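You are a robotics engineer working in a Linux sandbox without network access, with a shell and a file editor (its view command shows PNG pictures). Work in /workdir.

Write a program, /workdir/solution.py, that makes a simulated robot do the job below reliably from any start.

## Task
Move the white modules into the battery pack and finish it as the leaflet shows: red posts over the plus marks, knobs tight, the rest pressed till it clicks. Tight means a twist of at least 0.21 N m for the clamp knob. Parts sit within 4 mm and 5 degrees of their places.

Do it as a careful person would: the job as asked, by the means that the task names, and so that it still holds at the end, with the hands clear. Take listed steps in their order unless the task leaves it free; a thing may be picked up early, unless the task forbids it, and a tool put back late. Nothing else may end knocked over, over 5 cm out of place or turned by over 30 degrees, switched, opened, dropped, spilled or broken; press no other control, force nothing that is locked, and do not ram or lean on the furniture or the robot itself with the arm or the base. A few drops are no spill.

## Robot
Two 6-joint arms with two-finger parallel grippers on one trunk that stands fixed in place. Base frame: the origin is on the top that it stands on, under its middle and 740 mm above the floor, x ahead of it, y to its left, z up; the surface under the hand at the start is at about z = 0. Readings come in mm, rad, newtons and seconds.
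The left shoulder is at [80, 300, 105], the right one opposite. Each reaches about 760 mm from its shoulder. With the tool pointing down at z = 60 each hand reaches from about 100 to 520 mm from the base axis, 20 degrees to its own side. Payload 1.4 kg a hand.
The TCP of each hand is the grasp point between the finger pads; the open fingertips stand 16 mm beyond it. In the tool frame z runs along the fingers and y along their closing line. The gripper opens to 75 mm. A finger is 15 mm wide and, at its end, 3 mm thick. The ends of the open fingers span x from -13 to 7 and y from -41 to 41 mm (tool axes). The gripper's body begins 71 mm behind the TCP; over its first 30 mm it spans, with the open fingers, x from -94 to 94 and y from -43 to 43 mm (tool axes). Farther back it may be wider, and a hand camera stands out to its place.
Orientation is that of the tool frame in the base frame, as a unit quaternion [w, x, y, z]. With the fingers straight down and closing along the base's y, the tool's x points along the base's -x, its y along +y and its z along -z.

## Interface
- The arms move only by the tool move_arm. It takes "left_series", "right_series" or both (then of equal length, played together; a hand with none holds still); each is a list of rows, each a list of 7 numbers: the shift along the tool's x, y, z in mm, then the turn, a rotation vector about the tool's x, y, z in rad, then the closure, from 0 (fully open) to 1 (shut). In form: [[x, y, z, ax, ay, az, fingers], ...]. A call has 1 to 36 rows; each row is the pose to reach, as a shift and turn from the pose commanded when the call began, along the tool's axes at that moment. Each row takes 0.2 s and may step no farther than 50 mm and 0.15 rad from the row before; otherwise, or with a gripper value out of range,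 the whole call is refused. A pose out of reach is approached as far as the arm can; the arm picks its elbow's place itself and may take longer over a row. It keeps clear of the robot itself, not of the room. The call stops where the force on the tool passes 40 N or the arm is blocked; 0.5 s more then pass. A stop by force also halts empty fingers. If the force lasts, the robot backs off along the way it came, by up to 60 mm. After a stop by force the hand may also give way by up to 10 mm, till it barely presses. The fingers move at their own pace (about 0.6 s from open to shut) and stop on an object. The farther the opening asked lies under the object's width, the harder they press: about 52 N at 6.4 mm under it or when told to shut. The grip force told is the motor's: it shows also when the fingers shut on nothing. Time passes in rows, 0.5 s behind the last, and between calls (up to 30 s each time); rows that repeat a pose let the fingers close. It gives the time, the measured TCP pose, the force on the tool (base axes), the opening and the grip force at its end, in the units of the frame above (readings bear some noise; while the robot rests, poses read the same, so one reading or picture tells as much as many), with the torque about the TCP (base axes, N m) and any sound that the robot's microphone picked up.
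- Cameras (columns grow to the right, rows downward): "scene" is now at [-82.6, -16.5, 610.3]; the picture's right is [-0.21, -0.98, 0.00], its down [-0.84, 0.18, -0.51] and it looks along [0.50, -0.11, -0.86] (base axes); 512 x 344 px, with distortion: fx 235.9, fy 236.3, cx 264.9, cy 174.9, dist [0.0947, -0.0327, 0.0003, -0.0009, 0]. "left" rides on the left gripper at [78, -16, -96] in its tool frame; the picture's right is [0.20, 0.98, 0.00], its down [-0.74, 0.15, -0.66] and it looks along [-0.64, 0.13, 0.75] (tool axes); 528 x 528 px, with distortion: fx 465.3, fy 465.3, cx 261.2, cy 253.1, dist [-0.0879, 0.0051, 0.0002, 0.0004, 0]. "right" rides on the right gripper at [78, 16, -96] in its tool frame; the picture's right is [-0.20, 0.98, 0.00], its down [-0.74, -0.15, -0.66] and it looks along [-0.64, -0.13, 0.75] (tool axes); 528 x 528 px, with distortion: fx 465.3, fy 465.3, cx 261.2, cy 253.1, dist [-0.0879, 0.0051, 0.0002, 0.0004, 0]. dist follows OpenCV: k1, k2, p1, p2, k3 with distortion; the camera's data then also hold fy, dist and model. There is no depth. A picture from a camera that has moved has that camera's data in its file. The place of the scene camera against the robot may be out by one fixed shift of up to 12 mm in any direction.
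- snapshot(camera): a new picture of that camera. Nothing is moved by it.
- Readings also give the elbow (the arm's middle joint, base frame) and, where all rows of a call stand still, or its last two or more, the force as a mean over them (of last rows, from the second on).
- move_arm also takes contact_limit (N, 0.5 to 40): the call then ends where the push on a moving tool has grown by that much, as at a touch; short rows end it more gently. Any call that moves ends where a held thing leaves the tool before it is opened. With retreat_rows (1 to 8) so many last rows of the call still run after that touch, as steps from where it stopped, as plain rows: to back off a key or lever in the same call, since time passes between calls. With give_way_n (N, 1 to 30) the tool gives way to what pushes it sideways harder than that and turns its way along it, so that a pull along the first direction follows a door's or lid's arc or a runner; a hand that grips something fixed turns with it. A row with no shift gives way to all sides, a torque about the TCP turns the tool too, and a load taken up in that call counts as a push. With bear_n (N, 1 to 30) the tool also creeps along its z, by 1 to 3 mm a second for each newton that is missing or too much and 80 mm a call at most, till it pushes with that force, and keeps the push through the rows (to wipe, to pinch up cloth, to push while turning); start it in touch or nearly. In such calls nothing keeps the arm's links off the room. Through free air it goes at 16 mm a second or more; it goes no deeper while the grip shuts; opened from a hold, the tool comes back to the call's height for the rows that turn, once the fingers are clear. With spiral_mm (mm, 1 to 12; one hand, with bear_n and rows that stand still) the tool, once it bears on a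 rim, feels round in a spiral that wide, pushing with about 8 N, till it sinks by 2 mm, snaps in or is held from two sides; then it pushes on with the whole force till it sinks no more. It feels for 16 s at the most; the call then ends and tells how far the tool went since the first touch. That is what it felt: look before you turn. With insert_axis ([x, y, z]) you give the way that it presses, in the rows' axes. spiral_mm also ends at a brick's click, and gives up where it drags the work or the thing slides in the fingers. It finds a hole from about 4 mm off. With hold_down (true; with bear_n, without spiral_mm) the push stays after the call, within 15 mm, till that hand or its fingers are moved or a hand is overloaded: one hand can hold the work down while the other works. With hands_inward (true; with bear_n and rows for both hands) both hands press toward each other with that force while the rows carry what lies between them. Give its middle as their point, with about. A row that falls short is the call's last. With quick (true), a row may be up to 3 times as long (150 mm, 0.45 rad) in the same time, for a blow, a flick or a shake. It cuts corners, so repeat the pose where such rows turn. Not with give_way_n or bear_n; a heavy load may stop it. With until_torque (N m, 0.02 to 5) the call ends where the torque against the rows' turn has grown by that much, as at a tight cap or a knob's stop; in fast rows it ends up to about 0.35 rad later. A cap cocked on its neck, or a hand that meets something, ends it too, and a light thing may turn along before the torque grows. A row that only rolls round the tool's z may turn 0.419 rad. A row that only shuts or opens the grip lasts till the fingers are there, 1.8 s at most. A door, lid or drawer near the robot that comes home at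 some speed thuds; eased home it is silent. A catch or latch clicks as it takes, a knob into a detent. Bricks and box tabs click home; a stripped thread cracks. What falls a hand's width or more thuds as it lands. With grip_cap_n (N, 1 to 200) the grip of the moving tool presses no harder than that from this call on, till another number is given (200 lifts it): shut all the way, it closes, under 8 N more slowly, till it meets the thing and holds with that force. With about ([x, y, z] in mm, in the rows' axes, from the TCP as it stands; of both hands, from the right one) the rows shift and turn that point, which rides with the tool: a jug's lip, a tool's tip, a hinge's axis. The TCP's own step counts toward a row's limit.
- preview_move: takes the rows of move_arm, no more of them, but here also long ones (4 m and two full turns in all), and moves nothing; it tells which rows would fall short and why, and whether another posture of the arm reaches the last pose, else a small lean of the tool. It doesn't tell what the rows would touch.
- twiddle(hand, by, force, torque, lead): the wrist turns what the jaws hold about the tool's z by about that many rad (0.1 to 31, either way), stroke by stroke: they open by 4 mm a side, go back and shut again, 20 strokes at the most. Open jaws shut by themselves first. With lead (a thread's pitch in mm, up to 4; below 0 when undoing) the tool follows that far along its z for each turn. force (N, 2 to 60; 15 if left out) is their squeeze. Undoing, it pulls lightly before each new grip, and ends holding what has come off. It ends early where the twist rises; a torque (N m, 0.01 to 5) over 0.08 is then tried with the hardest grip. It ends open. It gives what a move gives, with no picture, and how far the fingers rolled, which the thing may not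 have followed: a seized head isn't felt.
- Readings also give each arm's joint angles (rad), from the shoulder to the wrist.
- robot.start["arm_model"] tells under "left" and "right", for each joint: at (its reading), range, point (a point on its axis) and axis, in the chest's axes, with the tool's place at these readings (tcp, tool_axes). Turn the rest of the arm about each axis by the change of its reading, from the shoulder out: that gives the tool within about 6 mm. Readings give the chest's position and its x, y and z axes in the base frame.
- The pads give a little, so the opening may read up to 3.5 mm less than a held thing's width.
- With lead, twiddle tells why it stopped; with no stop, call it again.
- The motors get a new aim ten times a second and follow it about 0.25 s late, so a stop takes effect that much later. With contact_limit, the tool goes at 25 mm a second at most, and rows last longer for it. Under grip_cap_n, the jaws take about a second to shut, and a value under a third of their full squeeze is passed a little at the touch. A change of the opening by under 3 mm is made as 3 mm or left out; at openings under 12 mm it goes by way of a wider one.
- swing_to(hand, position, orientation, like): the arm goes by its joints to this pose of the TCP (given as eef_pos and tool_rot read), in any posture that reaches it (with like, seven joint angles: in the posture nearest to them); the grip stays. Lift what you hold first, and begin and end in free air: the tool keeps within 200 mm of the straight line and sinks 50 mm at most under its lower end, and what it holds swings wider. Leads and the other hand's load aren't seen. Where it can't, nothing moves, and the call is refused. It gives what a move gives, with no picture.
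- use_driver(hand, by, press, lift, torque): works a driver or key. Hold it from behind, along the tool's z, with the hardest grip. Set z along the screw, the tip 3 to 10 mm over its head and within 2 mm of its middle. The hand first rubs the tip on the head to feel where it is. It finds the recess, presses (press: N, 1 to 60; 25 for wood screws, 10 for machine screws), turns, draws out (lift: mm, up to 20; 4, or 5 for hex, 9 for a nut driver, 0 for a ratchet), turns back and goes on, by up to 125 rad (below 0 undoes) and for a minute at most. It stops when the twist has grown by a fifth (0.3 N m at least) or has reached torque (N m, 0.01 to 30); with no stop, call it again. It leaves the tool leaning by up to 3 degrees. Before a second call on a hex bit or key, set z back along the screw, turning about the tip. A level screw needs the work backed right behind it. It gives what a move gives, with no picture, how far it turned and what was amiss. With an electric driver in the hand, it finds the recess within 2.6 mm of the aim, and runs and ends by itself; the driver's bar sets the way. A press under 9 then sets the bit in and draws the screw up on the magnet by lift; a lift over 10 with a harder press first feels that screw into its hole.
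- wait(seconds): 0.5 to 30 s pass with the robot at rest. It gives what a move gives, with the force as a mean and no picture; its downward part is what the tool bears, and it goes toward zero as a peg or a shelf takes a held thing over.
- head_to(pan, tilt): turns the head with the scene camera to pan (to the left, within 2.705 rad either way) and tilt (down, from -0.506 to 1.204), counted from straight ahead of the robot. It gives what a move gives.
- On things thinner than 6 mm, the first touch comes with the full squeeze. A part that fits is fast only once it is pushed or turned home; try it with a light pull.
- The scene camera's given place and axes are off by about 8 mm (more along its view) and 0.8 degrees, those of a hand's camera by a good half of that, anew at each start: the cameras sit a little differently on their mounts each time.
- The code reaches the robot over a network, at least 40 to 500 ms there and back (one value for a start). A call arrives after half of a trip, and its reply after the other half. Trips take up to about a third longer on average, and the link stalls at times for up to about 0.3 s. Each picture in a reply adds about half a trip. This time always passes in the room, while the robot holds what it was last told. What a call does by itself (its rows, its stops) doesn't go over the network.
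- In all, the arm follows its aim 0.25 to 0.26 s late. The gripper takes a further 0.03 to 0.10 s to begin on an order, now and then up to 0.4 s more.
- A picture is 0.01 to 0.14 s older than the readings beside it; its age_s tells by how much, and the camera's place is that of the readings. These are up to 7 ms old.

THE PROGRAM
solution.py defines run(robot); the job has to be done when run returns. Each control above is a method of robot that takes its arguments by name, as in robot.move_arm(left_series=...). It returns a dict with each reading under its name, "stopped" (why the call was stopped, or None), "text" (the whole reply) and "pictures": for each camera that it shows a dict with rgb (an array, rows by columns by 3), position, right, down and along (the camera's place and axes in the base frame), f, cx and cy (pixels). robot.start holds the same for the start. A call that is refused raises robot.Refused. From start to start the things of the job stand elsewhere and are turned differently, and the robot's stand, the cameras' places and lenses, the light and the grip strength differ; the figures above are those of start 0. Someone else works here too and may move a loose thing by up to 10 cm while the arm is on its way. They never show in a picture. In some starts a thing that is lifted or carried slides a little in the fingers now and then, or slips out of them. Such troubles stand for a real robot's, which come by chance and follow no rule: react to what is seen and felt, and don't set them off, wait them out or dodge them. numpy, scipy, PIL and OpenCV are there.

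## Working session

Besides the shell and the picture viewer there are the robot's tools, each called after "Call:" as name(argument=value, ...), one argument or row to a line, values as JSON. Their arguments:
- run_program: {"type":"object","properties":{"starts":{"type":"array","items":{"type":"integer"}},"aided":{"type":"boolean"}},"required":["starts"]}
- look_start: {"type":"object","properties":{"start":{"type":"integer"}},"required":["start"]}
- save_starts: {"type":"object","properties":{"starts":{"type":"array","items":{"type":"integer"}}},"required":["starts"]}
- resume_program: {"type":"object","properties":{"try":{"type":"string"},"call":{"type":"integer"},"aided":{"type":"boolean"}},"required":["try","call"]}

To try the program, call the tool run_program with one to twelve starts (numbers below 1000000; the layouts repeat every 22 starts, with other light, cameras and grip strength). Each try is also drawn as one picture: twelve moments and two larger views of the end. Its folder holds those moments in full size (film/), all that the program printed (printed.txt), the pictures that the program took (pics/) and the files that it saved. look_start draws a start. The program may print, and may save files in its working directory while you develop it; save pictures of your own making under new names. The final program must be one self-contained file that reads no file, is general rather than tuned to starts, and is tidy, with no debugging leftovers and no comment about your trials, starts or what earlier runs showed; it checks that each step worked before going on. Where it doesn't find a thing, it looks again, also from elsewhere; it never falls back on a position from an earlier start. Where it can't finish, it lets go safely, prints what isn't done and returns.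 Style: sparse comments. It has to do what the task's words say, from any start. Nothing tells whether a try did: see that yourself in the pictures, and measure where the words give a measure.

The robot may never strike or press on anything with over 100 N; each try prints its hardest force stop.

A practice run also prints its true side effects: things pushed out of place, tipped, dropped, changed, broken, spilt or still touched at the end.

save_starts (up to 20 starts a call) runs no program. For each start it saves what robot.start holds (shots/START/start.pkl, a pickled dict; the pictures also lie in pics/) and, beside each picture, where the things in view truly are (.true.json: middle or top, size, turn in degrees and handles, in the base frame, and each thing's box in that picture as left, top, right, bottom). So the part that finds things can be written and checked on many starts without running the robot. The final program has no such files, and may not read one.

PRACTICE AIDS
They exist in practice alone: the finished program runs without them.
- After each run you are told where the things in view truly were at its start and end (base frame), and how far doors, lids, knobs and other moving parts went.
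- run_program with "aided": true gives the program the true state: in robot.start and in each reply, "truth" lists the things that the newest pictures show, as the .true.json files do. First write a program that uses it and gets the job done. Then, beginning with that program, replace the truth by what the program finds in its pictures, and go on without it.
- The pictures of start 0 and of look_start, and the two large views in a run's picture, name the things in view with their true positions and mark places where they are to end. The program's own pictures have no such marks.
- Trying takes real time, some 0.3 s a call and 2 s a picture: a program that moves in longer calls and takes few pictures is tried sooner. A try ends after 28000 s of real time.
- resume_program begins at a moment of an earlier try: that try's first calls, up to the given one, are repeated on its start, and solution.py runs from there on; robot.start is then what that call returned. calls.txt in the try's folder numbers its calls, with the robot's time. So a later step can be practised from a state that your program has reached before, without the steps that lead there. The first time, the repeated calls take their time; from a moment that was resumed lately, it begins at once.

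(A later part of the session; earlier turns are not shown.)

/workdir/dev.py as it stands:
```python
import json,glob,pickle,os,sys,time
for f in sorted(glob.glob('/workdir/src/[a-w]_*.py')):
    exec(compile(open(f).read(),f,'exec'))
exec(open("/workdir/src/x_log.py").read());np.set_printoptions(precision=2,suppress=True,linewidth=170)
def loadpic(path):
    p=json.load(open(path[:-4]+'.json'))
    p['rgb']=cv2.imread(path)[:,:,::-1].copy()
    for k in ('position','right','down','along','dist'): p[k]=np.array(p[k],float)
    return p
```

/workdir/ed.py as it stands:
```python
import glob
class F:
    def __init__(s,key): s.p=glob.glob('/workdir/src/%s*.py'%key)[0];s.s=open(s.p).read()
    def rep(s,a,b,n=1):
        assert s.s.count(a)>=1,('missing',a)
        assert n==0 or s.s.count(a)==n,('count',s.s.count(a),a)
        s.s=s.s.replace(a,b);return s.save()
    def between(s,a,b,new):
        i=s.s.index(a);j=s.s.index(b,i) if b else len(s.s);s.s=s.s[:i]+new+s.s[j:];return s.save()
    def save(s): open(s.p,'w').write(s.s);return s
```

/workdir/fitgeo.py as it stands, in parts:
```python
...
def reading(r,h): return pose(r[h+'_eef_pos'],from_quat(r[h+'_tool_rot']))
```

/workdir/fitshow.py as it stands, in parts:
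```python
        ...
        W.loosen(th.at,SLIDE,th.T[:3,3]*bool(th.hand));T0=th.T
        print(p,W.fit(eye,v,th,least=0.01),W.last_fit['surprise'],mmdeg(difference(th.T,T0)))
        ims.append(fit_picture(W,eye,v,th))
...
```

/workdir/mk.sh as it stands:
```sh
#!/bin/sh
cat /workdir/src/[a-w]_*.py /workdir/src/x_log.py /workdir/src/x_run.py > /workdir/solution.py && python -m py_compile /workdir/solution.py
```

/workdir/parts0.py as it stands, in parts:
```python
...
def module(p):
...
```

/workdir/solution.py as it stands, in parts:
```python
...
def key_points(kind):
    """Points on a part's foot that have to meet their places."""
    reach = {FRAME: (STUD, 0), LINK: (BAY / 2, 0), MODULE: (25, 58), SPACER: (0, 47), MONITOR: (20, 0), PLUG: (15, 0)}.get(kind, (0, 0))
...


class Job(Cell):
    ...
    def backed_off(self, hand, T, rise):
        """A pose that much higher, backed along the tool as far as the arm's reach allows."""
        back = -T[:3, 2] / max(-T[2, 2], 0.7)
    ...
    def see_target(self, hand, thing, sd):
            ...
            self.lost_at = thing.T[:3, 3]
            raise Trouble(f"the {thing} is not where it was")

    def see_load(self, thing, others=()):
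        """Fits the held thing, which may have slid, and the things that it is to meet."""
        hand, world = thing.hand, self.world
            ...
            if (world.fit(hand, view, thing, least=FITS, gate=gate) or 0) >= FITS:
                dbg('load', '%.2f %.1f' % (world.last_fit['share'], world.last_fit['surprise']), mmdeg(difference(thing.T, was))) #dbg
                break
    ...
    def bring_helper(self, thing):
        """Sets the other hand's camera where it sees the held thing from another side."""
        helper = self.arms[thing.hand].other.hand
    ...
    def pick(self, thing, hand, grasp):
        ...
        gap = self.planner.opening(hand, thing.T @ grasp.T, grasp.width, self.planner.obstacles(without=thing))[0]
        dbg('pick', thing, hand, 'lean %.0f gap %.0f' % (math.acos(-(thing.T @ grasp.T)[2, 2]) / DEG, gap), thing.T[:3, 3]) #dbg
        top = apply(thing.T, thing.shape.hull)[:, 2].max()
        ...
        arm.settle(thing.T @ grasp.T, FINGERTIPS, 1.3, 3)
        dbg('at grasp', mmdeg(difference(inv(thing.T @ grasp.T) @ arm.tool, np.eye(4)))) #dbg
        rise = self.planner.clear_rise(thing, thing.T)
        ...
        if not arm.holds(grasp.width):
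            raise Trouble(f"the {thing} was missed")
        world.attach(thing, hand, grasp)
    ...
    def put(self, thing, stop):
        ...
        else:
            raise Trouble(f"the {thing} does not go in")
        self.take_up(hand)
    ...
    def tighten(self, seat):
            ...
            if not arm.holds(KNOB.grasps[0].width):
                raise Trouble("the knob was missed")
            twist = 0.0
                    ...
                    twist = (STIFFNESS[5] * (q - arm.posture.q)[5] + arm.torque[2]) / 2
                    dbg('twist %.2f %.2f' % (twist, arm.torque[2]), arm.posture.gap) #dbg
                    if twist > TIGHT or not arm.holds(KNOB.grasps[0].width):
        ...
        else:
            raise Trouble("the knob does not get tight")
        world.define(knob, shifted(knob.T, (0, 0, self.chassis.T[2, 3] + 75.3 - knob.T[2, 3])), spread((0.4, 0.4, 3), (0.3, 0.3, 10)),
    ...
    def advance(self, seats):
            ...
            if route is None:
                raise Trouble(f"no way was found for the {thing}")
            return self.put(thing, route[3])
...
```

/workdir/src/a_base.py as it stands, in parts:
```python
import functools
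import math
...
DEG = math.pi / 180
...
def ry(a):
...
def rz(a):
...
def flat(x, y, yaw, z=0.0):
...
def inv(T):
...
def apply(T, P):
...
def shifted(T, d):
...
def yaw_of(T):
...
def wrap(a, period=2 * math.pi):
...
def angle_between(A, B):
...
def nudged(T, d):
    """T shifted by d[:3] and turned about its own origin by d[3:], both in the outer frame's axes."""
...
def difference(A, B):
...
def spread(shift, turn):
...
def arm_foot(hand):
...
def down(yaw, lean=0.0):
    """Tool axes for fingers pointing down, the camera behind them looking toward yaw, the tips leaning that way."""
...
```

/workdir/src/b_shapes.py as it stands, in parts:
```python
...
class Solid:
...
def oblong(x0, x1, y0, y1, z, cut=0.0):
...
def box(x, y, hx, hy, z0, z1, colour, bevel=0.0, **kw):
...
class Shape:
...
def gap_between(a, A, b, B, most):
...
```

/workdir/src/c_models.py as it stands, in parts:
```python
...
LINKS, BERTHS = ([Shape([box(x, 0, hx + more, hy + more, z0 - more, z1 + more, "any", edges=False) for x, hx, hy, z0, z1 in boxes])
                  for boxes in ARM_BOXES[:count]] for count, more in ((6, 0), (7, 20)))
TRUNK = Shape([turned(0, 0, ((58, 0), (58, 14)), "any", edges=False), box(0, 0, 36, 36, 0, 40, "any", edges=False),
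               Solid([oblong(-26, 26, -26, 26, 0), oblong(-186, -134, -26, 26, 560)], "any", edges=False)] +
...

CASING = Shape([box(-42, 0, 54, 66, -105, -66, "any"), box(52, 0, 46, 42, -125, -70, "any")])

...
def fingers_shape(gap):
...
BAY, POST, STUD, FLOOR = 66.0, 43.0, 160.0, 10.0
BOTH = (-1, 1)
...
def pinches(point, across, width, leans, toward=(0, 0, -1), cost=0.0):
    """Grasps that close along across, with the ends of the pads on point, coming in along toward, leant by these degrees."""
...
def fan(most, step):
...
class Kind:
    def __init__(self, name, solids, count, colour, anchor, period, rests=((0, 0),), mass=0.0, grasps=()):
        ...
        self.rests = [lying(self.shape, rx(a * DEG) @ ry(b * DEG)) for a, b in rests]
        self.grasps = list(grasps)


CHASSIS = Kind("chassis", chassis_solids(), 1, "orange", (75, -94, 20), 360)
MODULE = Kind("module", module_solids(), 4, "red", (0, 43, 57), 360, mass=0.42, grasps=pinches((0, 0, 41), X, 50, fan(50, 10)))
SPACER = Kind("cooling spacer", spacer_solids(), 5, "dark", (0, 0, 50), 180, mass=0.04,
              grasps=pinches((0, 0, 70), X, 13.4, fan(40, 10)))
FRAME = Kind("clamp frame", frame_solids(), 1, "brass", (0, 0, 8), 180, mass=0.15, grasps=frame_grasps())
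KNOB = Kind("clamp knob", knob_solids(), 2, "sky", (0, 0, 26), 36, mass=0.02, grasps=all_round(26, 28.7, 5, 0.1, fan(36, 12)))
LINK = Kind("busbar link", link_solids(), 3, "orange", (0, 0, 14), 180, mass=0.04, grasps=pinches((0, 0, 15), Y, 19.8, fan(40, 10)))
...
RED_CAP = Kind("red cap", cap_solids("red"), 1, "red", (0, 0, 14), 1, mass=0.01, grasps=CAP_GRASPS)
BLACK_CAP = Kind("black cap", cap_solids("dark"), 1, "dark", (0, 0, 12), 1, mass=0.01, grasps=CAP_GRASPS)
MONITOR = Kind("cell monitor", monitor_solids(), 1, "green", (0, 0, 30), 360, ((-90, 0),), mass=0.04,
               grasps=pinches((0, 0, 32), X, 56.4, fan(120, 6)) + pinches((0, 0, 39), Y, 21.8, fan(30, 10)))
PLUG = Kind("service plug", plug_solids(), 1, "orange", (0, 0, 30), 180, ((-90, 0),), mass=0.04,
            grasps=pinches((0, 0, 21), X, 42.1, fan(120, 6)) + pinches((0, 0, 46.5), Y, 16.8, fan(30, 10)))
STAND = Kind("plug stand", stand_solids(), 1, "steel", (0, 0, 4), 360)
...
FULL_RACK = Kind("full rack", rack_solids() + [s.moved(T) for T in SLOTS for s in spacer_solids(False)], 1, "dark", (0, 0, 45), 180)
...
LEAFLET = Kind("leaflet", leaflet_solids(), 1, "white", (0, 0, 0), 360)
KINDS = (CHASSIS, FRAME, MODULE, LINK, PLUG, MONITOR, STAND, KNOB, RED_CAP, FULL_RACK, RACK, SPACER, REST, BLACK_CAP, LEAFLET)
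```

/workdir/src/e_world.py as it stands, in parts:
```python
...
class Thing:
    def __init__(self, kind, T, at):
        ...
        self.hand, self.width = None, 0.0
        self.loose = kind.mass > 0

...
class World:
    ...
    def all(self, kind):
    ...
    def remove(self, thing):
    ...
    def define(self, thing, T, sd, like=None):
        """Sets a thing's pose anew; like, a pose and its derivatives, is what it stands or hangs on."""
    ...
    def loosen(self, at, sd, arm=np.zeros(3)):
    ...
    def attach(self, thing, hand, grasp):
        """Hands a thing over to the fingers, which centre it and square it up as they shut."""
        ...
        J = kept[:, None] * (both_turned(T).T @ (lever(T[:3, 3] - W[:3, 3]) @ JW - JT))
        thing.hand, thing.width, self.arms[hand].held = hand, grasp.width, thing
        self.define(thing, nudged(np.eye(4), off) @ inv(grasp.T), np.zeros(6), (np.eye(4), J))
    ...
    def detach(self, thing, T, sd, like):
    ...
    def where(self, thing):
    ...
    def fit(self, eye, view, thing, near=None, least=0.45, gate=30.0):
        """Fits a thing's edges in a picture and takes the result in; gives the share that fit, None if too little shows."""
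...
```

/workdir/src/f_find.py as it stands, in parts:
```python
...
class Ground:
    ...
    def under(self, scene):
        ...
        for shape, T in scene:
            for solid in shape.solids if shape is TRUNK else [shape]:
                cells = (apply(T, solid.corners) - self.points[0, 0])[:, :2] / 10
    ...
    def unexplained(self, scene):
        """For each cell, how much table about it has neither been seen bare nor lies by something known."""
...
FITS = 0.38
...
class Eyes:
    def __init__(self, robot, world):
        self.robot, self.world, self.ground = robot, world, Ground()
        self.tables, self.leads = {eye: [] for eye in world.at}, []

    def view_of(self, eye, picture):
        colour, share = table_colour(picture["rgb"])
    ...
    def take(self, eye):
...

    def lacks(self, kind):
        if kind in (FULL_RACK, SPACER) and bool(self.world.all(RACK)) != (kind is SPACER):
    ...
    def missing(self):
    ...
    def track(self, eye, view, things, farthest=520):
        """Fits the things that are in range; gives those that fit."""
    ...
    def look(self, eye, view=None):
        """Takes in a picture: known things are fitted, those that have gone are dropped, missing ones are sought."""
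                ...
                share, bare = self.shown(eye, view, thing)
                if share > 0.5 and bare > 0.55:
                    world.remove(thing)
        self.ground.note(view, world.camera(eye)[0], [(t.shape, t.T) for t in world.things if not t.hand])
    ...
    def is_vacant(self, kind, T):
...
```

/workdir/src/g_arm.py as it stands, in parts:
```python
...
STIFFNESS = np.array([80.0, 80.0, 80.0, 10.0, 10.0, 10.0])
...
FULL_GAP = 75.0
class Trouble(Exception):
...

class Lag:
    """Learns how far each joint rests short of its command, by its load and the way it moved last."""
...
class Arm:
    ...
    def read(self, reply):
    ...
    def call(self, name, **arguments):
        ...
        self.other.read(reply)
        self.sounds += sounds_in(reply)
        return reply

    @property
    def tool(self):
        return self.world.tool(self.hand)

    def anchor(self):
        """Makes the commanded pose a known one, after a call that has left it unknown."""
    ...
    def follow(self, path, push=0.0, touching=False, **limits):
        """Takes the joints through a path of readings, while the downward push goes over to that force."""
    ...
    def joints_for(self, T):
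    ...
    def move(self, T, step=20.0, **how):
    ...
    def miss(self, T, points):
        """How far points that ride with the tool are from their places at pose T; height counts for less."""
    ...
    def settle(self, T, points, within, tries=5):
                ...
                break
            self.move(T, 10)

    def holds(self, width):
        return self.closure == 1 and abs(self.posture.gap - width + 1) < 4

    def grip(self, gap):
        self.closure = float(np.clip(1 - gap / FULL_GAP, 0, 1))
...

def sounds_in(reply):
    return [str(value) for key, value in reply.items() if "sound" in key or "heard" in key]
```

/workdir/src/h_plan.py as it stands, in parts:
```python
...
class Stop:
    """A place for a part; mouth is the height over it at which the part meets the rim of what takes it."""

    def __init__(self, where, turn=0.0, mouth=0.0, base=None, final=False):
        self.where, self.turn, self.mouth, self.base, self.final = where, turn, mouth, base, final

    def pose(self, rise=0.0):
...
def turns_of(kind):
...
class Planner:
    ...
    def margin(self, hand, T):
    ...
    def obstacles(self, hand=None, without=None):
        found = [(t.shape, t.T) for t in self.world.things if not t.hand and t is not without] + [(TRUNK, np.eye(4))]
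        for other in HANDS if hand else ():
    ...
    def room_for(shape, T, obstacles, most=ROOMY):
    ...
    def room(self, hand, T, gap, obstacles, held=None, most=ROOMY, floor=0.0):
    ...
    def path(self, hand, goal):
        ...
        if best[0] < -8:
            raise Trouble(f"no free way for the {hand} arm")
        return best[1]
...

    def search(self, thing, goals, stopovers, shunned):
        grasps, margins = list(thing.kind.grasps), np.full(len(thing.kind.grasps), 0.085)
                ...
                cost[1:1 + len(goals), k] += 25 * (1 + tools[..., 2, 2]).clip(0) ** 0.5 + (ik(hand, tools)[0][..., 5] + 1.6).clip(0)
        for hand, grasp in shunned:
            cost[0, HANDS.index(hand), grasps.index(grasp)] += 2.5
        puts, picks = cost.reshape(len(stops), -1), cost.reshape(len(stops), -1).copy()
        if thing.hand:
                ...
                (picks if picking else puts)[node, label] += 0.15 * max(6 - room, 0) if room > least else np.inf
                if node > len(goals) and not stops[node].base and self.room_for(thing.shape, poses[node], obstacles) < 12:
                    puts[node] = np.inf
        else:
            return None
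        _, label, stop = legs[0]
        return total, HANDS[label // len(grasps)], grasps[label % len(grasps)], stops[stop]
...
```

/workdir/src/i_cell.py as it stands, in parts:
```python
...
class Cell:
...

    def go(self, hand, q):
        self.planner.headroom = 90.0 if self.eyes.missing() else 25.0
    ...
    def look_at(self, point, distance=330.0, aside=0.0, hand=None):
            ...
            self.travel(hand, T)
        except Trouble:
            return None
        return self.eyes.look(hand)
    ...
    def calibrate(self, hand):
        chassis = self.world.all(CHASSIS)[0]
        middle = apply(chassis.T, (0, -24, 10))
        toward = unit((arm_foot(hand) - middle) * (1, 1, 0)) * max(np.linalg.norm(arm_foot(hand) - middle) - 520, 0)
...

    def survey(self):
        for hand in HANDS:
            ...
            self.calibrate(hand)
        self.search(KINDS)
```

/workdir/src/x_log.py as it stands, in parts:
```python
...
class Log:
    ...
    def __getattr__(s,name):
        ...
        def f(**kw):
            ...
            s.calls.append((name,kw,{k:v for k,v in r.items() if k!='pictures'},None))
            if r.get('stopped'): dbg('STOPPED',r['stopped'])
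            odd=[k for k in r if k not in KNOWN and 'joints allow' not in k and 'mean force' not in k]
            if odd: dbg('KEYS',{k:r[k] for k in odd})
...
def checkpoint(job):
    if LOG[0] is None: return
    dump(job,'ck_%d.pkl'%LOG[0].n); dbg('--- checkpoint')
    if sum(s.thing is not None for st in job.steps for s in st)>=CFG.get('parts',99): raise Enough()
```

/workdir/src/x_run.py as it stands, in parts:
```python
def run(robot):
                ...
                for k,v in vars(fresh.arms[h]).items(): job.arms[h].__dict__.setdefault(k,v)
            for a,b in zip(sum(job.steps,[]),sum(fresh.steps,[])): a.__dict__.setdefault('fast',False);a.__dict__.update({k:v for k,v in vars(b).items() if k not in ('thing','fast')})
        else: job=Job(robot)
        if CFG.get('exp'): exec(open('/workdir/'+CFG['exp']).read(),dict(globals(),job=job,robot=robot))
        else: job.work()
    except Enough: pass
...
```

```bash
cd /workdir; cat > src/j_job.py <<'EOF'


# Picking a part up and setting it down.

SLIDES = ((spread((0.3, 0.1, 0.3), (0.2, 0.6, 0.2)), 14), (spread((4, 0.5, 4), (1, 8, 1)), 30), (spread((8, 1, 8), (2, 20, 2)), 30))
SEATED = spread((0.4, 0.4, 0.3), (0.3, 0.3, 0.3))
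TRIES = ((0, 0), (0, 0), (0, 0), (2, 0), (-2, 0), (0, 0), (0, 2), (0, -2), (4, 0), (-4, 0))
FINGERTIPS = np.array([(0, -20, 10), (0, 20, 10)])


def key_points(kind):
    """Points on a part's foot that have to meet their places."""
    reach = {FRAME: (STUD, 0), LINK: (BAY / 2, 0), MODULE: (25, 58), SPACER: (0, 47), MONITOR: (20, 0), PLUG: (15, 0)}.get(kind, (0, 0))
    return np.array([(s * reach[0], s * reach[1], 0) for s in BOTH])


def heading(T):
    return yaw_of(T @ pose(R=ry(math.pi)))


def top_of(thing):
    return apply(thing.T, thing.shape.hull)[:, 2].max()


class Handler(Cell):
    def __init__(self, robot):
        super().__init__(robot)
        self.shunned = []

    @property
    def held(self):
        return next((thing for thing in self.world.things if thing.hand), None)

    def backed_off(self, hand, T, rise):
        """A pose that much higher, backed along the tool as far as the arm's reach allows."""
        back = -T[:3, 2] / max(-T[2, 2], 0.7)
        options = [shifted(T, rise * (s * back + (1 - s) * Z)) for s in (1, 0.5, 0, 1.5)]
        return max(options, key=lambda option: min(self.planner.margin(hand, option), 0.12))

    def see_target(self, hand, thing, sd):
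        self.world.loosen(thing.at, sd)
        if thing not in self.eyes.look(hand):
            if thing in self.world.things:
                self.eyes.lose(thing)
            raise Trouble(f"the {thing} is not where it was")

    def see_load(self, thing, others=()):
        """Fits the held thing, which may have slid, and the things that it is to meet."""
        hand, world = thing.hand, self.world
        if not self.arms[hand].holds(thing.width):
            raise Trouble(f"the {thing} has slipped")
        view, before = self.eyes.take(hand), world.P.copy()
        for doubt, gate in SLIDES:
            world.loosen(thing.at, doubt, thing.T[:3, 3])
            was = thing.T #dbg
            if (world.fit(hand, view, thing, least=FITS, gate=gate) or 0) >= FITS:
                if gate > 14 or world.last_fit['share'] < 0.5: dbg('load', doubt[0], '%.2f %.1f' % (world.last_fit['share'], world.last_fit['surprise']), mmdeg(difference(thing.T, was))) #dbg
                break
        else:
            dbg('LOAD NOT SEEN') #dbg
            world.P = before
            world.loosen(thing.at, 3 * SLIDES[0][0], thing.T[:3, 3])
        self.eyes.track(hand, view, others)
        helper = self.arms[hand].other.hand
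        if helper not in self.parked:
            was = inv(self.chassis.T) @ world.where(thing) #dbg
            world.loosen(thing.at, spread((1, 0, 1), (0, 0.5, 0)), thing.T[:3, 3])
            self.eyes.track(helper, self.eyes.take(helper), [*others, thing])
            dbg('helper', mmdeg(difference(inv(self.chassis.T) @ world.where(thing), was))) #dbg

    def bring_helper(self, thing):
        """Sets the other hand's camera where it sees the held thing from another side."""
        helper = self.arms[thing.hand].other.hand
        points = apply(self.world.where(thing), key_points(thing.kind))
        target = min(points, key=lambda point: np.linalg.norm(point - arm_foot(helper)))
        across = math.atan2(*self.world.tool(thing.hand)[1::-1, 1]) - math.atan2(*(target - arm_foot(helper))[1::-1])
        T = self.planner.view_pose(helper, target, 230, wrap(across, math.pi))
        if T is not None:
            self.parked.discard(helper)
            with contextlib.suppress(NoWay):
                self.go(helper, self.arms[helper].joints_for(T))

    def pick(self, thing, hand, grasp):
        arm, world = self.take_up(hand), self.world
        self.shunned.append((thing, hand, grasp))
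        gap = self.planner.opening(hand, thing.T @ grasp.T, grasp.width, self.planner.obstacles(without=thing))[0]
        dbg('pick', thing, hand, 'lean %.0f gap %.0f' % (math.acos(-(thing.T @ grasp.T)[2, 2]) / DEG, gap), thing.T[:3, 3]) #dbg
        depth = top_of(thing) - apply(thing.T @ grasp.T, (0, 0, 16))[2]
        arm.closure = 1 - gap / FULL_GAP
        self.travel(hand, self.backed_off(hand, thing.T @ grasp.T, depth + 35))
        self.see_target(hand, thing, spread((2, 2, 0), (0, 0, 2)))
        arm.move(self.backed_off(hand, thing.T @ grasp.T, depth + 6))
        self.see_target(hand, thing, spread((0.5, 0.5, 0), (0, 0, 0.5)))
        arm.settle(self.backed_off(hand, thing.T @ grasp.T, depth + 6), FINGERTIPS, 0.3 * (gap - grasp.width), 3)
        arm.move(thing.T @ grasp.T, 10)
        self.eyes.track(hand, self.eyes.take(hand), [thing])
        if arm.miss(thing.T @ grasp.T, FINGERTIPS) > 7 or not arm.settle(thing.T @ grasp.T, FINGERTIPS, 1.3, 3) < 4:
            raise Trouble(f"the fingers do not get round the {thing}")
        off = mmdeg(difference(inv(thing.T @ grasp.T) @ arm.tool, np.eye(4))) #dbg
        rise = self.planner.clear_rise(thing, thing.T)
        arm.grip(0)
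        dbg('at grasp', off, 'gap', arm.posture.gap, grasp.width) #dbg
        if not arm.holds(grasp.width):
            world.loosen(thing.at, spread((4, 4, 0), (0, 0, 6)))
            raise Trouble(f"the {thing} was missed")
        world.attach(thing, hand, grasp)
        arm.move(shifted(arm.tool, (0, 0, rise)), 10, touching=True)
        self.see_load(thing)
        self.shunned.pop()

    def height_over(self, thing, stop):
        return apply(inv(stop.pose()) @ self.world.where(thing), key_points(thing.kind))[:, 2].max()

    def enter(self, thing, stop, has_entered):
        """Lowers the held thing onto a stop, looking and aiming anew till it has gone in."""
        hand, world = thing.hand, self.world
        arm = self.take_up(hand)
        beside = [t for t in world.things if t is stop.base or stop.seat and t.kind.mass and not t.loose]

        def tool_at(rise):
            return stop.pose(rise) @ inv(thing.T)

        def off(): #dbg
            return mmdeg(difference(inv(stop.pose()) @ world.where(thing), np.eye(4))) #dbg
        dbg('put', thing, stop.seat and stop.seat.local[:3, 3], 'lean %.0f' % (math.acos(-tool_at(0)[2, 2]) / DEG), stop.pose()[:3, 3]) #dbg
        self.travel(hand, tool_at(self.planner.clear_rise(thing, stop.pose()) + 8))
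        self.see_load(thing, beside)
        arm.push_at = apply(thing.T, thing.shape.middle)
        for attempt, (ahead, aside) in enumerate(TRIES):
            if self.planner.margin(hand, tool_at(0)) < 0.01 or self.planner.opening(hand, tool_at(0), thing.width, self.planner.obstacles())[1] < -2:
                raise Trouble(f"the {thing} has shifted in the fingers")
            aim = rz(heading(arm.tool)) @ (ahead, aside, 0)
            arm.move(shifted(tool_at(stop.mouth + 5), aim), 10)
            if attempt == (thing.kind is not FRAME) and stop.base:
                self.bring_helper(thing)
            self.see_load(thing, beside)
            if stop.base:
                arm.settle(shifted(tool_at(stop.mouth + 3), aim), apply(thing.T, key_points(thing.kind)), 0.8)
            over = off() #dbg
            arm.sounds.clear()
            arm.move(shifted(tool_at(-1), aim), 6, push=3)
            dbg('over', over, 'down', off(), arm.sounds) #dbg
            if has_entered():
                return
        raise Trouble(f"the {thing} does not go in")

    def put(self, thing, stop):
        self.enter(thing, stop, lambda: not stop.base or self.height_over(thing, stop) < min(stop.mouth - 3, 8))
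        self.let_go(thing, stop)

    def let_go(self, thing, stop):
        hand, world = thing.hand, self.world
        arm = self.take_up(hand)
        gap = self.planner.opening(hand, arm.tool, thing.width, self.planner.obstacles())[0]
        if stop.seat:
            world.detach(thing, stop.pose(), SEATED, world.place(stop.base))
            thing.loose = False
        elif stop.base:
            world.detach(thing, stop.pose(), 2 * SEATED, world.place(stop.base))
        else:
            off = difference(world.where(thing), stop.pose()) * (1, 1, 0, 0, 0, 1)
            world.detach(thing, nudged(stop.pose(), off), spread((2, 2, 0.3), (0.5, 0.5, 2)), world.place(thing))
        arm.relax()
        arm.grip(gap)
        arm.move(self.backed_off(hand, arm.tool, top_of(thing) - apply(arm.tool, (0, 0, 16))[2] + 25), 10)

    def recover(self):
        """After a mishap: finds out what the hands still hold, and lifts them clear."""
        for hand, arm in self.arms.items():
            thing = arm.posture.held
            if hand in self.parked:
                continue
            if thing and not arm.holds(thing.width):
                self.world.detach(thing, self.world.where(thing), SEATED, None)
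                self.eyes.lose(thing)
            with contextlib.suppress(Trouble):
                if arm.push:
                    arm.relax()
                if arm.closure == 1 and not arm.posture.held:
                    arm.grip(arm.posture.gap + 12)
                load = arm.posture.held
                lowest = apply(self.world.where(load), load.shape.hull)[:, 2].min() if load else arm.tool[2, 3] - 16
                if lowest < 115:
                    arm.follow(rows_through(hand, [arm.posture.q, self.planner.raised(hand, arm.posture.q, arm.reading[2, 3] + 125 - lowest)]),
                               touching=True)
EOF
cat > src/k_work.py <<'EOF'


# The job: the leaflet's steps, in their order.

NOTCH, KNOB_GAP, KNOB_TOOL = 7.2 * DEG, 48.0, 112.0
THREAD_TOP, PITCH, TIGHT = 82.3, 1.0, 0.4
CLICKING = (LINK, RED_CAP, BLACK_CAP, MONITOR, PLUG)


class Seat:
    """A part's place in the chassis; mouth is the height over it at which the part meets the rim of what takes it."""

    def __init__(self, kind, x, y, z, mouth, yaw=0.0):
        self.kind, self.local, self.mouth = kind, flat(x, y, yaw, z), mouth
        self.thing, self.fast, self.turns = None, False, 0.0


def leaflet_steps():
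    return [[Seat(MODULE, (k - 1.5) * BAY, 0, FLOOR, 18, k * math.pi) for k in range(4)],
            [Seat(SPACER, k * BAY, 0, FLOOR, 57) for k in range(-2, 3)],
            [Seat(FRAME, 0, 0, 68, 16)],
            [Seat(KNOB, s * STUD, 0, THREAD_TOP, 2) for s in BOTH],
            [Seat(LINK, k * BAY, POST if k else -POST, 70.5, 11.5) for k in range(-1, 2)],
            [Seat(RED_CAP, 1.5 * BAY, -POST, 70.3, 11.7)],
            [Seat(BLACK_CAP, -1.5 * BAY, -POST, 70.3, 11.7)],
            [Seat(MONITOR, -75, -94, 12, 9.2)],
            [Seat(PLUG, 75, -94, 12, 9.2)]]


class Job(Handler):
    def __init__(self, robot):
        super().__init__(robot)
        self.steps = leaflet_steps()

    def seat_pose(self, seat):
        T = self.chassis.T @ seat.local
        if seat.kind in (LINK, RED_CAP, BLACK_CAP):
            posts = np.array([apply(inv(T) @ module.T, (0, s * POST, 59.5)) for module in self.world.all(MODULE) for s in BOTH])
            posts = posts[np.linalg.norm(posts, axis=1) < 45]
            slope = (posts[-1, 1] - posts[0, 1]) / (posts[-1, 0] - posts[0, 0]) if len(posts) > 1 else 0.0
            T = T @ flat(*posts.mean(0)[:2], slope)
        return T

    def route(self, thing, seats):
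        kind = thing.kind
        goals = [Stop(functools.partial(self.seat_pose, seat), turn, seat.mouth, self.chassis, seat)
                 for seat in seats for turn in turns_of(kind)]
        sockets = [Stop(lambda s=stand: s.T @ pose((44 if kind is PLUG else -44, 0, 6.7)), turn, 9.3, stand)
                   for stand in self.world.all(STAND) for turn in (0, math.pi) if kind in (MONITOR, PLUG)]
        return self.planner.route(thing, goals, sockets, [(hand, grasp) for who, hand, grasp in self.shunned if who is thing])

    def clicked(self, arm, most):
        """Presses harder step by step; gives whether a click was heard."""
        for force in range(8, most + 1, 4):
            if arm.heard("snap", "click"):
                break
            arm.follow([arm.joints_for(shifted(arm.tool, (0, 0, -2)))], push=force)
            dbg('press', force, arm.tool[:3, 3], arm.sounds) #dbg
        return arm.heard("snap", "click")

    def fit_in(self, thing, stop):
        seat, arm = stop.seat, self.arms[thing.hand]
        if seat.kind is KNOB:
            self.enter(thing, stop, lambda: self.start_thread(thing, stop))
        else:
            self.enter(thing, stop, lambda: self.height_over(thing, stop) < min(stop.mouth - 3, 8))
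            self.take_up(arm.hand)
            seat.fast = self.clicked(arm, 28 if seat.kind in CLICKING else 8) or seat.kind not in CLICKING
        seat.thing = thing
        self.let_go(thing, stop)
        self.check(seat, arm.hand)

    def check(self, seat, hand):
        """Makes sure by sight that a part sits in its place; if not, it counts as loose again."""
        thing, world = seat.thing, self.world
        meant = inv(self.chassis.T) @ thing.T
        if thing in self.eyes.look(hand):
            return
        dbg('NOT SEEN SEATED') #dbg
        for aside in (0.6, -0.6):
            world.loosen(thing.at, spread(2, 2))
            if thing in (self.look_at(thing.T[:3, 3], 240, aside) or ()):
                off = difference(inv(self.chassis.T) @ thing.T, meant)
                dbg('seen', mmdeg(off)) #dbg
                if np.linalg.norm(off[:3]) < 3.5 and np.linalg.norm(off[3:5]) < 4 * DEG:
                    return
                break
        else:
            self.eyes.lose(thing)
        seat.thing, seat.fast, seat.turns, thing.loose = None, False, 0.0, True
        raise Trouble(f"the {thing} does not sit in its place")

    def press_home(self, seat):
        """Presses a part from above with the shut fingers till it clicks."""
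        thing = seat.thing
        obstacles = self.planner.obstacles(without=thing)
        for x in (0, -22, 22) if seat.kind is LINK else (0,):
            point = apply(thing.T, (x, 0, thing.shape.high[2]))
            tools = [pose(point, down(yaw, lean)) @ pose((0, 0, -16)) for lean in (0, 0.2, -0.2) for yaw in np.arange(12) * math.pi / 6]
            options = [(min(self.planner.margin(hand, shifted(T, (0, 0, 20))), 0.3) + T[2, 2] ** 2 - 0.1 * (hand in self.parked), hand, T)
                       for hand in HANDS for T in tools if self.planner.margin(hand, T) > 0.08 and self.planner.room(hand, T, 0, obstacles) > 3]
            if not options:
                continue
            _, hand, T = max(options, key=lambda option: option[0])
            arm = self.take_up(hand)
            arm.closure, arm.push_at = 1.0, np.array([0, 0, 16])
            self.travel(hand, shifted(T, (0, 0, 25)))
            local = inv(thing.T) @ T
            self.eyes.look(hand)
            arm.settle(shifted(thing.T @ local, (0, 0, 6)), np.array([(0, 0, 16)]), 1.2)
            arm.sounds.clear()
            arm.move(thing.T @ local, 6, push=3)
            heard = self.clicked(arm, 32)
            arm.relax()
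            arm.move(shifted(arm.tool, (0, 0, 25)), 10, touching=True)
            if heard:
                break
        seat.fast = True
        self.check(seat, next(hand for hand in HANDS if hand not in self.parked))

    def orbit(self, hand, T, axis, way):
        """Poses of the tool round a knob, as far as the arm's limits and the room allow."""
        obstacles = [(shape, at) for shape, at in self.planner.obstacles(hand) if shape in (LEAFLET.shape, TRUNK_BERTH, *BERTHS)]
        poses = [T]
        while len(poses) < 40:
            T = pose(axis) @ flat(0, 0, way * NOTCH) @ pose(-axis) @ T
            if self.planner.margin(hand, T) < 0.06 or self.planner.room(hand, T, KNOB_GAP, obstacles) < 8:
                break
            poses.append(T)
        return poses

    def start_thread(self, thing, stop):
        """Turns a knob onto its stud and tries it with a light pull."""
        arm, T = self.take_up(thing.hand), stop.pose() @ inv(thing.T)
        arm.follow([arm.joints_for(P) for P in self.orbit(arm.hand, T, stop.pose()[:3, 3], -1)], push=3, until_torque=0.35)
        turn, low = wrap(heading(arm.tool) - heading(T) + 2.5) - 2.5, arm.tool
        arm.follow([arm.joints_for(shifted(low, (0, 0, 5)))], push=-3)
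        caught = arm.tool[2, 3] - low[2, 3] < 3.5 and arm.holds(thing.width)
        dbg('thread', turn / DEG, 'rise', arm.tool[2, 3] - low[2, 3]) #dbg
        if caught:
            stop.turn, stop.seat.turns = stop.turn + turn, -turn / (2 * math.pi)
        else:
            arm.follow([arm.joints_for(shifted(low, (0, 0, 12)))], touching=True)
        return caught

    def wind(self, seat, until=99.0):
        """Screws a knob down, stroke by stroke, till it is tight or has made that many turns."""
        knob, world, width = seat.thing, self.world, KNOB.grasps[0].width

        def hold(yaw, rise=0.0):
            return pose(apply(self.chassis.T, (*seat.local[:2, 3], KNOB_TOOL + rise)), down(yaw))

        def rows(turns):
            return [arm.joints_for(hold(start - turn)) for turn in turns]

        def turned():
            return wrap(start - heading(arm.tool) - 2.5) + 2.5

        circle = np.array([hold(yaw) for yaw in np.arange(50) * NOTCH])
        hand = max(HANDS, key=lambda h: np.clip(self.planner.margin(h, circle), 0, 0.25).sum() + 0.3 * (h not in self.parked))
        arm, T = self.take_up(hand), hold(math.atan2(*(knob.T[:3, 3] - arm_foot(hand))[1::-1]))
        back, on = (self.orbit(hand, T, T[:3, 3], way) for way in (1, -1))
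        start, stroke = heading(back[-1]), NOTCH * (len(back) + len(on) - 2)
        arm.closure = 1 - KNOB_GAP / FULL_GAP
        self.travel(hand, hold(start - NOTCH, 25))
        self.eyes.look(hand)
        arm.move(hold(start), 10)
        for _ in range(40):
            arm.settle(hold(start), FINGERTIPS, 1.8, 3)
            arm.grip(0)
            if not arm.holds(width):
                raise Trouble("the knob was missed")
            end, twist = min(stroke, 2 * math.pi * (until - seat.turns)), 0.0
            if arm.follow(rows(np.arange(NOTCH, end + NOTCH / 2, NOTCH)), touching=True, until_torque=TIGHT - 0.02):
                for q in rows(np.arange(turned() + 0.06, stroke, 0.06)[:8]):
                    if twist < TIGHT and arm.holds(width):
                        arm.follow([q], touching=True)
                        twist = (STIFFNESS[5] * (q - arm.posture.q)[5] + arm.torque[2]) / 2
                        dbg('twist %.2f %.2f' % (twist, arm.torque[2])) #dbg
            seat.turns += turned() / (2 * math.pi)
            seat.fast = twist >= TIGHT and arm.holds(width)
            dbg('stroke %.0f turns %.2f' % (turned() / DEG, seat.turns), mmdeg(difference(arm.tool, hold(start - turned()))), '%.2f' % arm.torque[2], arm.posture.gap) #dbg
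            arm.grip(KNOB_GAP)
            if seat.fast or seat.turns > until - 0.05:
                break
            arm.follow(rows(np.append(np.arange(turned() - NOTCH, 0, -NOTCH), 0)))
        else:
            raise Trouble("the knob does not get tight")
        T = self.chassis.T @ flat(*seat.local[:2, 3], 0, max(THREAD_TOP - PITCH * seat.turns, 75.5))
        world.define(knob, pose(T[:3, 3], rz(heading(arm.tool) + math.pi / 2 - 18 * DEG)), spread((0.4, 0.4, 1), (0.3, 0.3, 10)), world.place(self.chassis))
        world.loosen(world.all(FRAME)[0].at, spread((0.5, 0.5, 0.5), (0.3, 0.3, 0)))
        arm.move(shifted(arm.tool, (0, 0, 30)), 10)
        fitted = self.eyes.look(hand)
        dbg('wound', knob in fitted, mmdeg(difference(inv(self.chassis.T) @ knob.T, np.eye(4)))) #dbg

    def clamp(self, seats):
        """Runs one knob down close to the frame before the other is tightened, so that the frame stays level."""
        near = THREAD_TOP - 76.8
        seats = sorted((seat for seat in seats if not seat.fast), key=lambda seat: self.nearer_hand(seat.thing.T[:3, 3]) in self.parked)
        if len(seats) == 2 and max(seat.turns for seat in seats) * PITCH < near - 0.1:
            self.wind(seats[0], near / PITCH)
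        else:
            self.wind(min(seats, key=lambda seat: seat.turns))

    def advance(self, seats):
        """Does the next thing that a step needs."""
        free, thing = [seat for seat in seats if not seat.thing], self.held
        unfinished = [seat for seat in seats if seat.thing and not seat.fast]
        if thing:
            route = self.route(thing, free)
            if route is None:
                self.set_down(thing)
                raise Trouble(f"no way was found for the {thing}")
            (self.fit_in if route[3].seat else self.put)(thing, route[3])
        elif unfinished and seats[0].kind is not KNOB:
            self.press_home(unfinished[0])
        elif not free:
            self.clamp(seats)
        else:
            self.fetch(free)

    def fetch(self, seats):
        kind = seats[0].kind
        self.search([kind], patient=not any(thing.loose for thing in self.world.all(kind)))
        routes = [(self.route(thing, seats), thing) for thing in self.world.all(kind) if thing.loose]
        routes = [(route, thing) for route, thing in routes if route]
        if not routes:
            raise Trouble(f"no {kind.name} was found within reach")
        (_, hand, grasp, _), thing = min(routes, key=lambda option: option[0][0])
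        dbg('costs', [round(r[0], 1) for r, t in routes]) #dbg
        self.pick(thing, hand, grasp)

    def set_down(self, thing):
        route = self.planner.search(thing, self.planner.table_stops(thing), [], ())
        if route:
            self.put(thing, route[3])

    def work(self):
        if not self.world.things:
            self.survey()
        for seats in self.steps:
            mishaps = 0
            for _ in range(30 * len(seats)):
                if all(seat.fast for seat in seats):
                    break
                checkpoint(self) #dbg
                try:
                    self.advance(seats)
                except (Trouble, self.robot.Refused) as trouble:
                    print("Trying again:", trouble)
                    dbg('TROUBLE', trouble) #dbg
                    if CFG.get('halt'): raise #dbg
                    mishaps += 1
                    if self.held:
                        self.held.setbacks += 1
                    self.recover()
                    if mishaps > 6 + 2 * len(seats):
                        break
            if not all(seat.fast for seat in seats):
                return

    def finish(self):
        for action in (self.recover, lambda: self.held and self.set_down(self.held), *(functools.partial(self.park, hand) for hand in HANDS)):
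            with contextlib.suppress(Trouble, self.robot.Refused):
                action()
        left = [seat.kind.name for seats in self.steps for seat in seats if not seat.fast]
        print("Not done: " + ", ".join(left) if left else "The pack is finished.")
EOF
cat > /tmp/e.py <<'EOF'
from ed import F
F('a').rep('import functools','import contextlib\nimport functools')
c=F('c')
c.between('TRUNK = Shape(','CASING = ','''

def trunk_shape(more):
    feet = [s for y in (-300, 300) for s in ((60, y, 40, 104, 5), (60, y, 40, 40, 135))]
    mast = [oblong(x - 26 - more, x + 26 + more, -26 - more, 26 + more, z) for x, z in ((0, 0), (-160, 560))]
    return Shape([turned(0, 0, ((58 + more, 0), (58 + more, 14 + more)), "any", edges=False), Solid(mast, "any", edges=False)] +
                 [box(x, y, hx + more, hy + more, 0, z + more, "any", edges=False) for x, y, hx, hy, z in [(0, 0, 36, 36, 40)] + feet])


TRUNK, TRUNK_BERTH = trunk_shape(0), trunk_shape(9)
''')
c.rep('''        self.grasps = list(grasps)
''','''        self.grasps = [g for g in grasps if gap_between(fingers_shape(round(g.width) + 2), g.T, self.shape, np.eye(4), 1) > -0.4]
''')
c.rep('''pinches((0, 0, 21), X, 42.1, fan(120, 6)) +''','''pinches((0, 0, 20), X, 42.1, fan(120, 6)) + pinches((0, 0, 46.5), X, 47.5, fan(120, 6), cost=1.5) +
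           ''')
e=F('e')
e.rep("self.loose = kind.mass > 0","self.loose, self.setbacks = kind.mass > 0, 0")
f=F('f')
f.rep("if shape is TRUNK else","if shape in (TRUNK, TRUNK_BERTH) else")
f.rep('''{eye: [] for eye in world.at}, []
''','''{eye: [] for eye in world.at}, []
        self.last_seen = {}
''')
f.rep('''    def lacks(self''','''    def lose(self, thing):
        self.world.remove(thing)
        self.last_seen[thing.kind] = thing.T[:3, 3]
        self.ground.bare &= self.ground.near(thing.T[:3, 3], 170) < 0.37

    def lacks(self''')
f.rep('''bare > 0.55:
                    world.remove(thing)''','''bare > 0.55:
                    self.lose(thing)''')
g=F('g')
g.rep('''class Lag:''','''class NoWay(Trouble):
    pass


class Lag:''')
g.rep('self.sounds += sounds_in(reply)','''if reply.get("heard"):
            self.sounds.append(str(reply["heard"]))''')
g.rep('''    @property
    def tool''','''    def heard(self, *words):
        return any(word in sound for sound in self.sounds for word in words)

    @property
    def tool''')
g.between('''

def sounds_in''',None,'')
g.rep('''            self.move(T, 10)
''','''            self.move(T, 10)
        return self.miss(T, points)

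    def relax(self):
        self.follow([self.posture.q], touching=True)
''')
h=F('h')
h.rep('base=None, final=False','base=None, seat=None')
h.rep('self.base, self.final = where, turn, mouth, base, final','self.base, self.seat = where, turn, mouth, base, seat')
h.rep('[(TRUNK, np.eye(4))]','[(TRUNK_BERTH, np.eye(4))]')
h.rep('raise Trouble(f"no free','raise NoWay(f"no free')
h.rep('''        for hand, grasp in shunned:
            cost[0, HANDS.index(hand), grasps.index(grasp)] += 2.5
''','''        for hand, grasp in shunned if not thing.hand else ():
            cost[0, HANDS.index(hand)] += [2.5 * math.exp(-angle_between(grasp.T, g.T) / 0.3) for g in grasps]
        if thing.hand:
            cost[1:1 + len(goals), :, -1] += 5 * thing.setbacks ** 2
''')
h.rep('''and self.room_for(thing.shape, poses[node], obstacles) < 12:
                    puts[node] = np.inf
''','''and self.room_for(thing.shape, poses[node], obstacles) < 12:
                    puts[node] = np.inf
                elif node > len(goals) and not stops[node].base and room < 3:
                    (picks if picking else puts)[node, label] += 2
''')
e=F('e')
e.rep("thing.hand, thing.width, self.arms[hand].held = hand, grasp.width, thing","thing.hand, thing.width, thing.setbacks, self.arms[hand].held = hand, grasp.width, 0, thing")
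i=F('i')
i.rep('''    def go(self''','''    @property
    def chassis(self):
        return self.world.all(CHASSIS)[0]

    def go(self''')
i.rep('''        except Trouble:
            return None''','''        except NoWay:
            return None''')
i.rep('''        chassis = self.world.all(CHASSIS)[0]
        middle = apply(chassis.T,''','''        middle = apply(self.chassis.T,''')
i.between('    def search(self','    def survey','''    def search(self, kinds, patient=True, looks=30):
        """Follows up leads and looks over the table that nothing accounts for, till none of these kinds is missing."""
        eyes, ground = self.eyes, self.eyes.ground
        fresh = np.min([np.linalg.norm(ground.points - arm_foot(hand), axis=-1) for hand in HANDS], axis=0) < 760
        lost = [eyes.last_seen.pop(kind) for kind in kinds if kind in eyes.last_seen]
        for count in range(looks if patient else 6 * len(lost)):
            wanted = set(kinds) & set(eyes.missing())
            if not wanted:
                break
            if count == 12:
                self.scan()
            eyes.leads = [(kind, T, score) for kind, T, score in eyes.leads if eyes.lacks(kind) and eyes.is_vacant(kind, T)]
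            leads = [3 * score * ground.near(apply(T, kind.shape.middle), 25) for kind, T, score in eyes.leads if kind in wanted]
            worth = np.max([0.6 * ground.unexplained(self.planner.obstacles()) + 0.01 * ground.outline] + leads, axis=0)
            worth = worth + sum(1.5 * ground.near(point, 130) * ground.outline for point in lost)
            place = ground.points[np.unravel_index((worth * fresh).argmax(), worth.shape)]
            fresh = fresh * (1 - 0.75 * ground.near(place, 80))
            self.look_at(place, 330, (0, 0.8, -0.8)[count % 3])
            dbg('search', [k.name for k in wanted], place) #dbg

''')
i.rep('self.search(KINDS)','self.search(KINDS, looks=12)')
x=F('x_run')
x.rep("else: job.work()","else: job.work();job.finish()")
x.between("            for a,b in zip(","        else: job=Job","""            for a,b in zip(sum(job.steps,[]),sum(fresh.steps,[])): a.__dict__.update({k:v for k,v in vars(b).items() if k not in ('thing','fast','turns')});a.__dict__.setdefault('turns',0);a.__dict__.setdefault('fast',a.thing is not None)
            job.eyes.__dict__.setdefault('last_seen',{})
            for t in job.world.things: t.__dict__.setdefault('setbacks',0)
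""")
x=F('x_log')
x.rep("odd=[k for k in r if k not in KNOWN and","odd=[k for k in r if k not in KNOWN and 'stopped in' not in k and")
x.rep("if r.get('stopped'): dbg('STOPPED',r['stopped'])","if r.get('stopped'): dbg('STOPPED',r['stopped'].split(';')[0])")
x.rep("; dbg('--- checkpoint')","; dbg('---')")
EOF
python /tmp/e.py; ./mk.sh; python - <<'EOF'
import time;t=time.time()
exec(open('/workdir/dev.py').read());print(time.time()-t)
for k in KINDS: print(k.name,len(k.grasps))
EOF
```

```text
0.4045999050140381
chassis 0
clamp frame 126
module 22
busbar link 18
service plug 140
cell monitor 96
plug stand 0
clamp knob 70
red cap 84
full rack 0
spacer rack 0
cooling spacer 18
frame rest 0
black cap 84
leaflet 0
```

```bash
cd /workdir; cat > /tmp/e.py <<'EOF'
from ed import F
k=F('k')
k.rep("self.search([kind], patient","self.search([kind] + [FULL_RACK] * (kind is SPACER), patient")
EOF
python /tmp/e.py; echo '{}' > cfg.json; ./mk.sh
```

```text
(no output)
```

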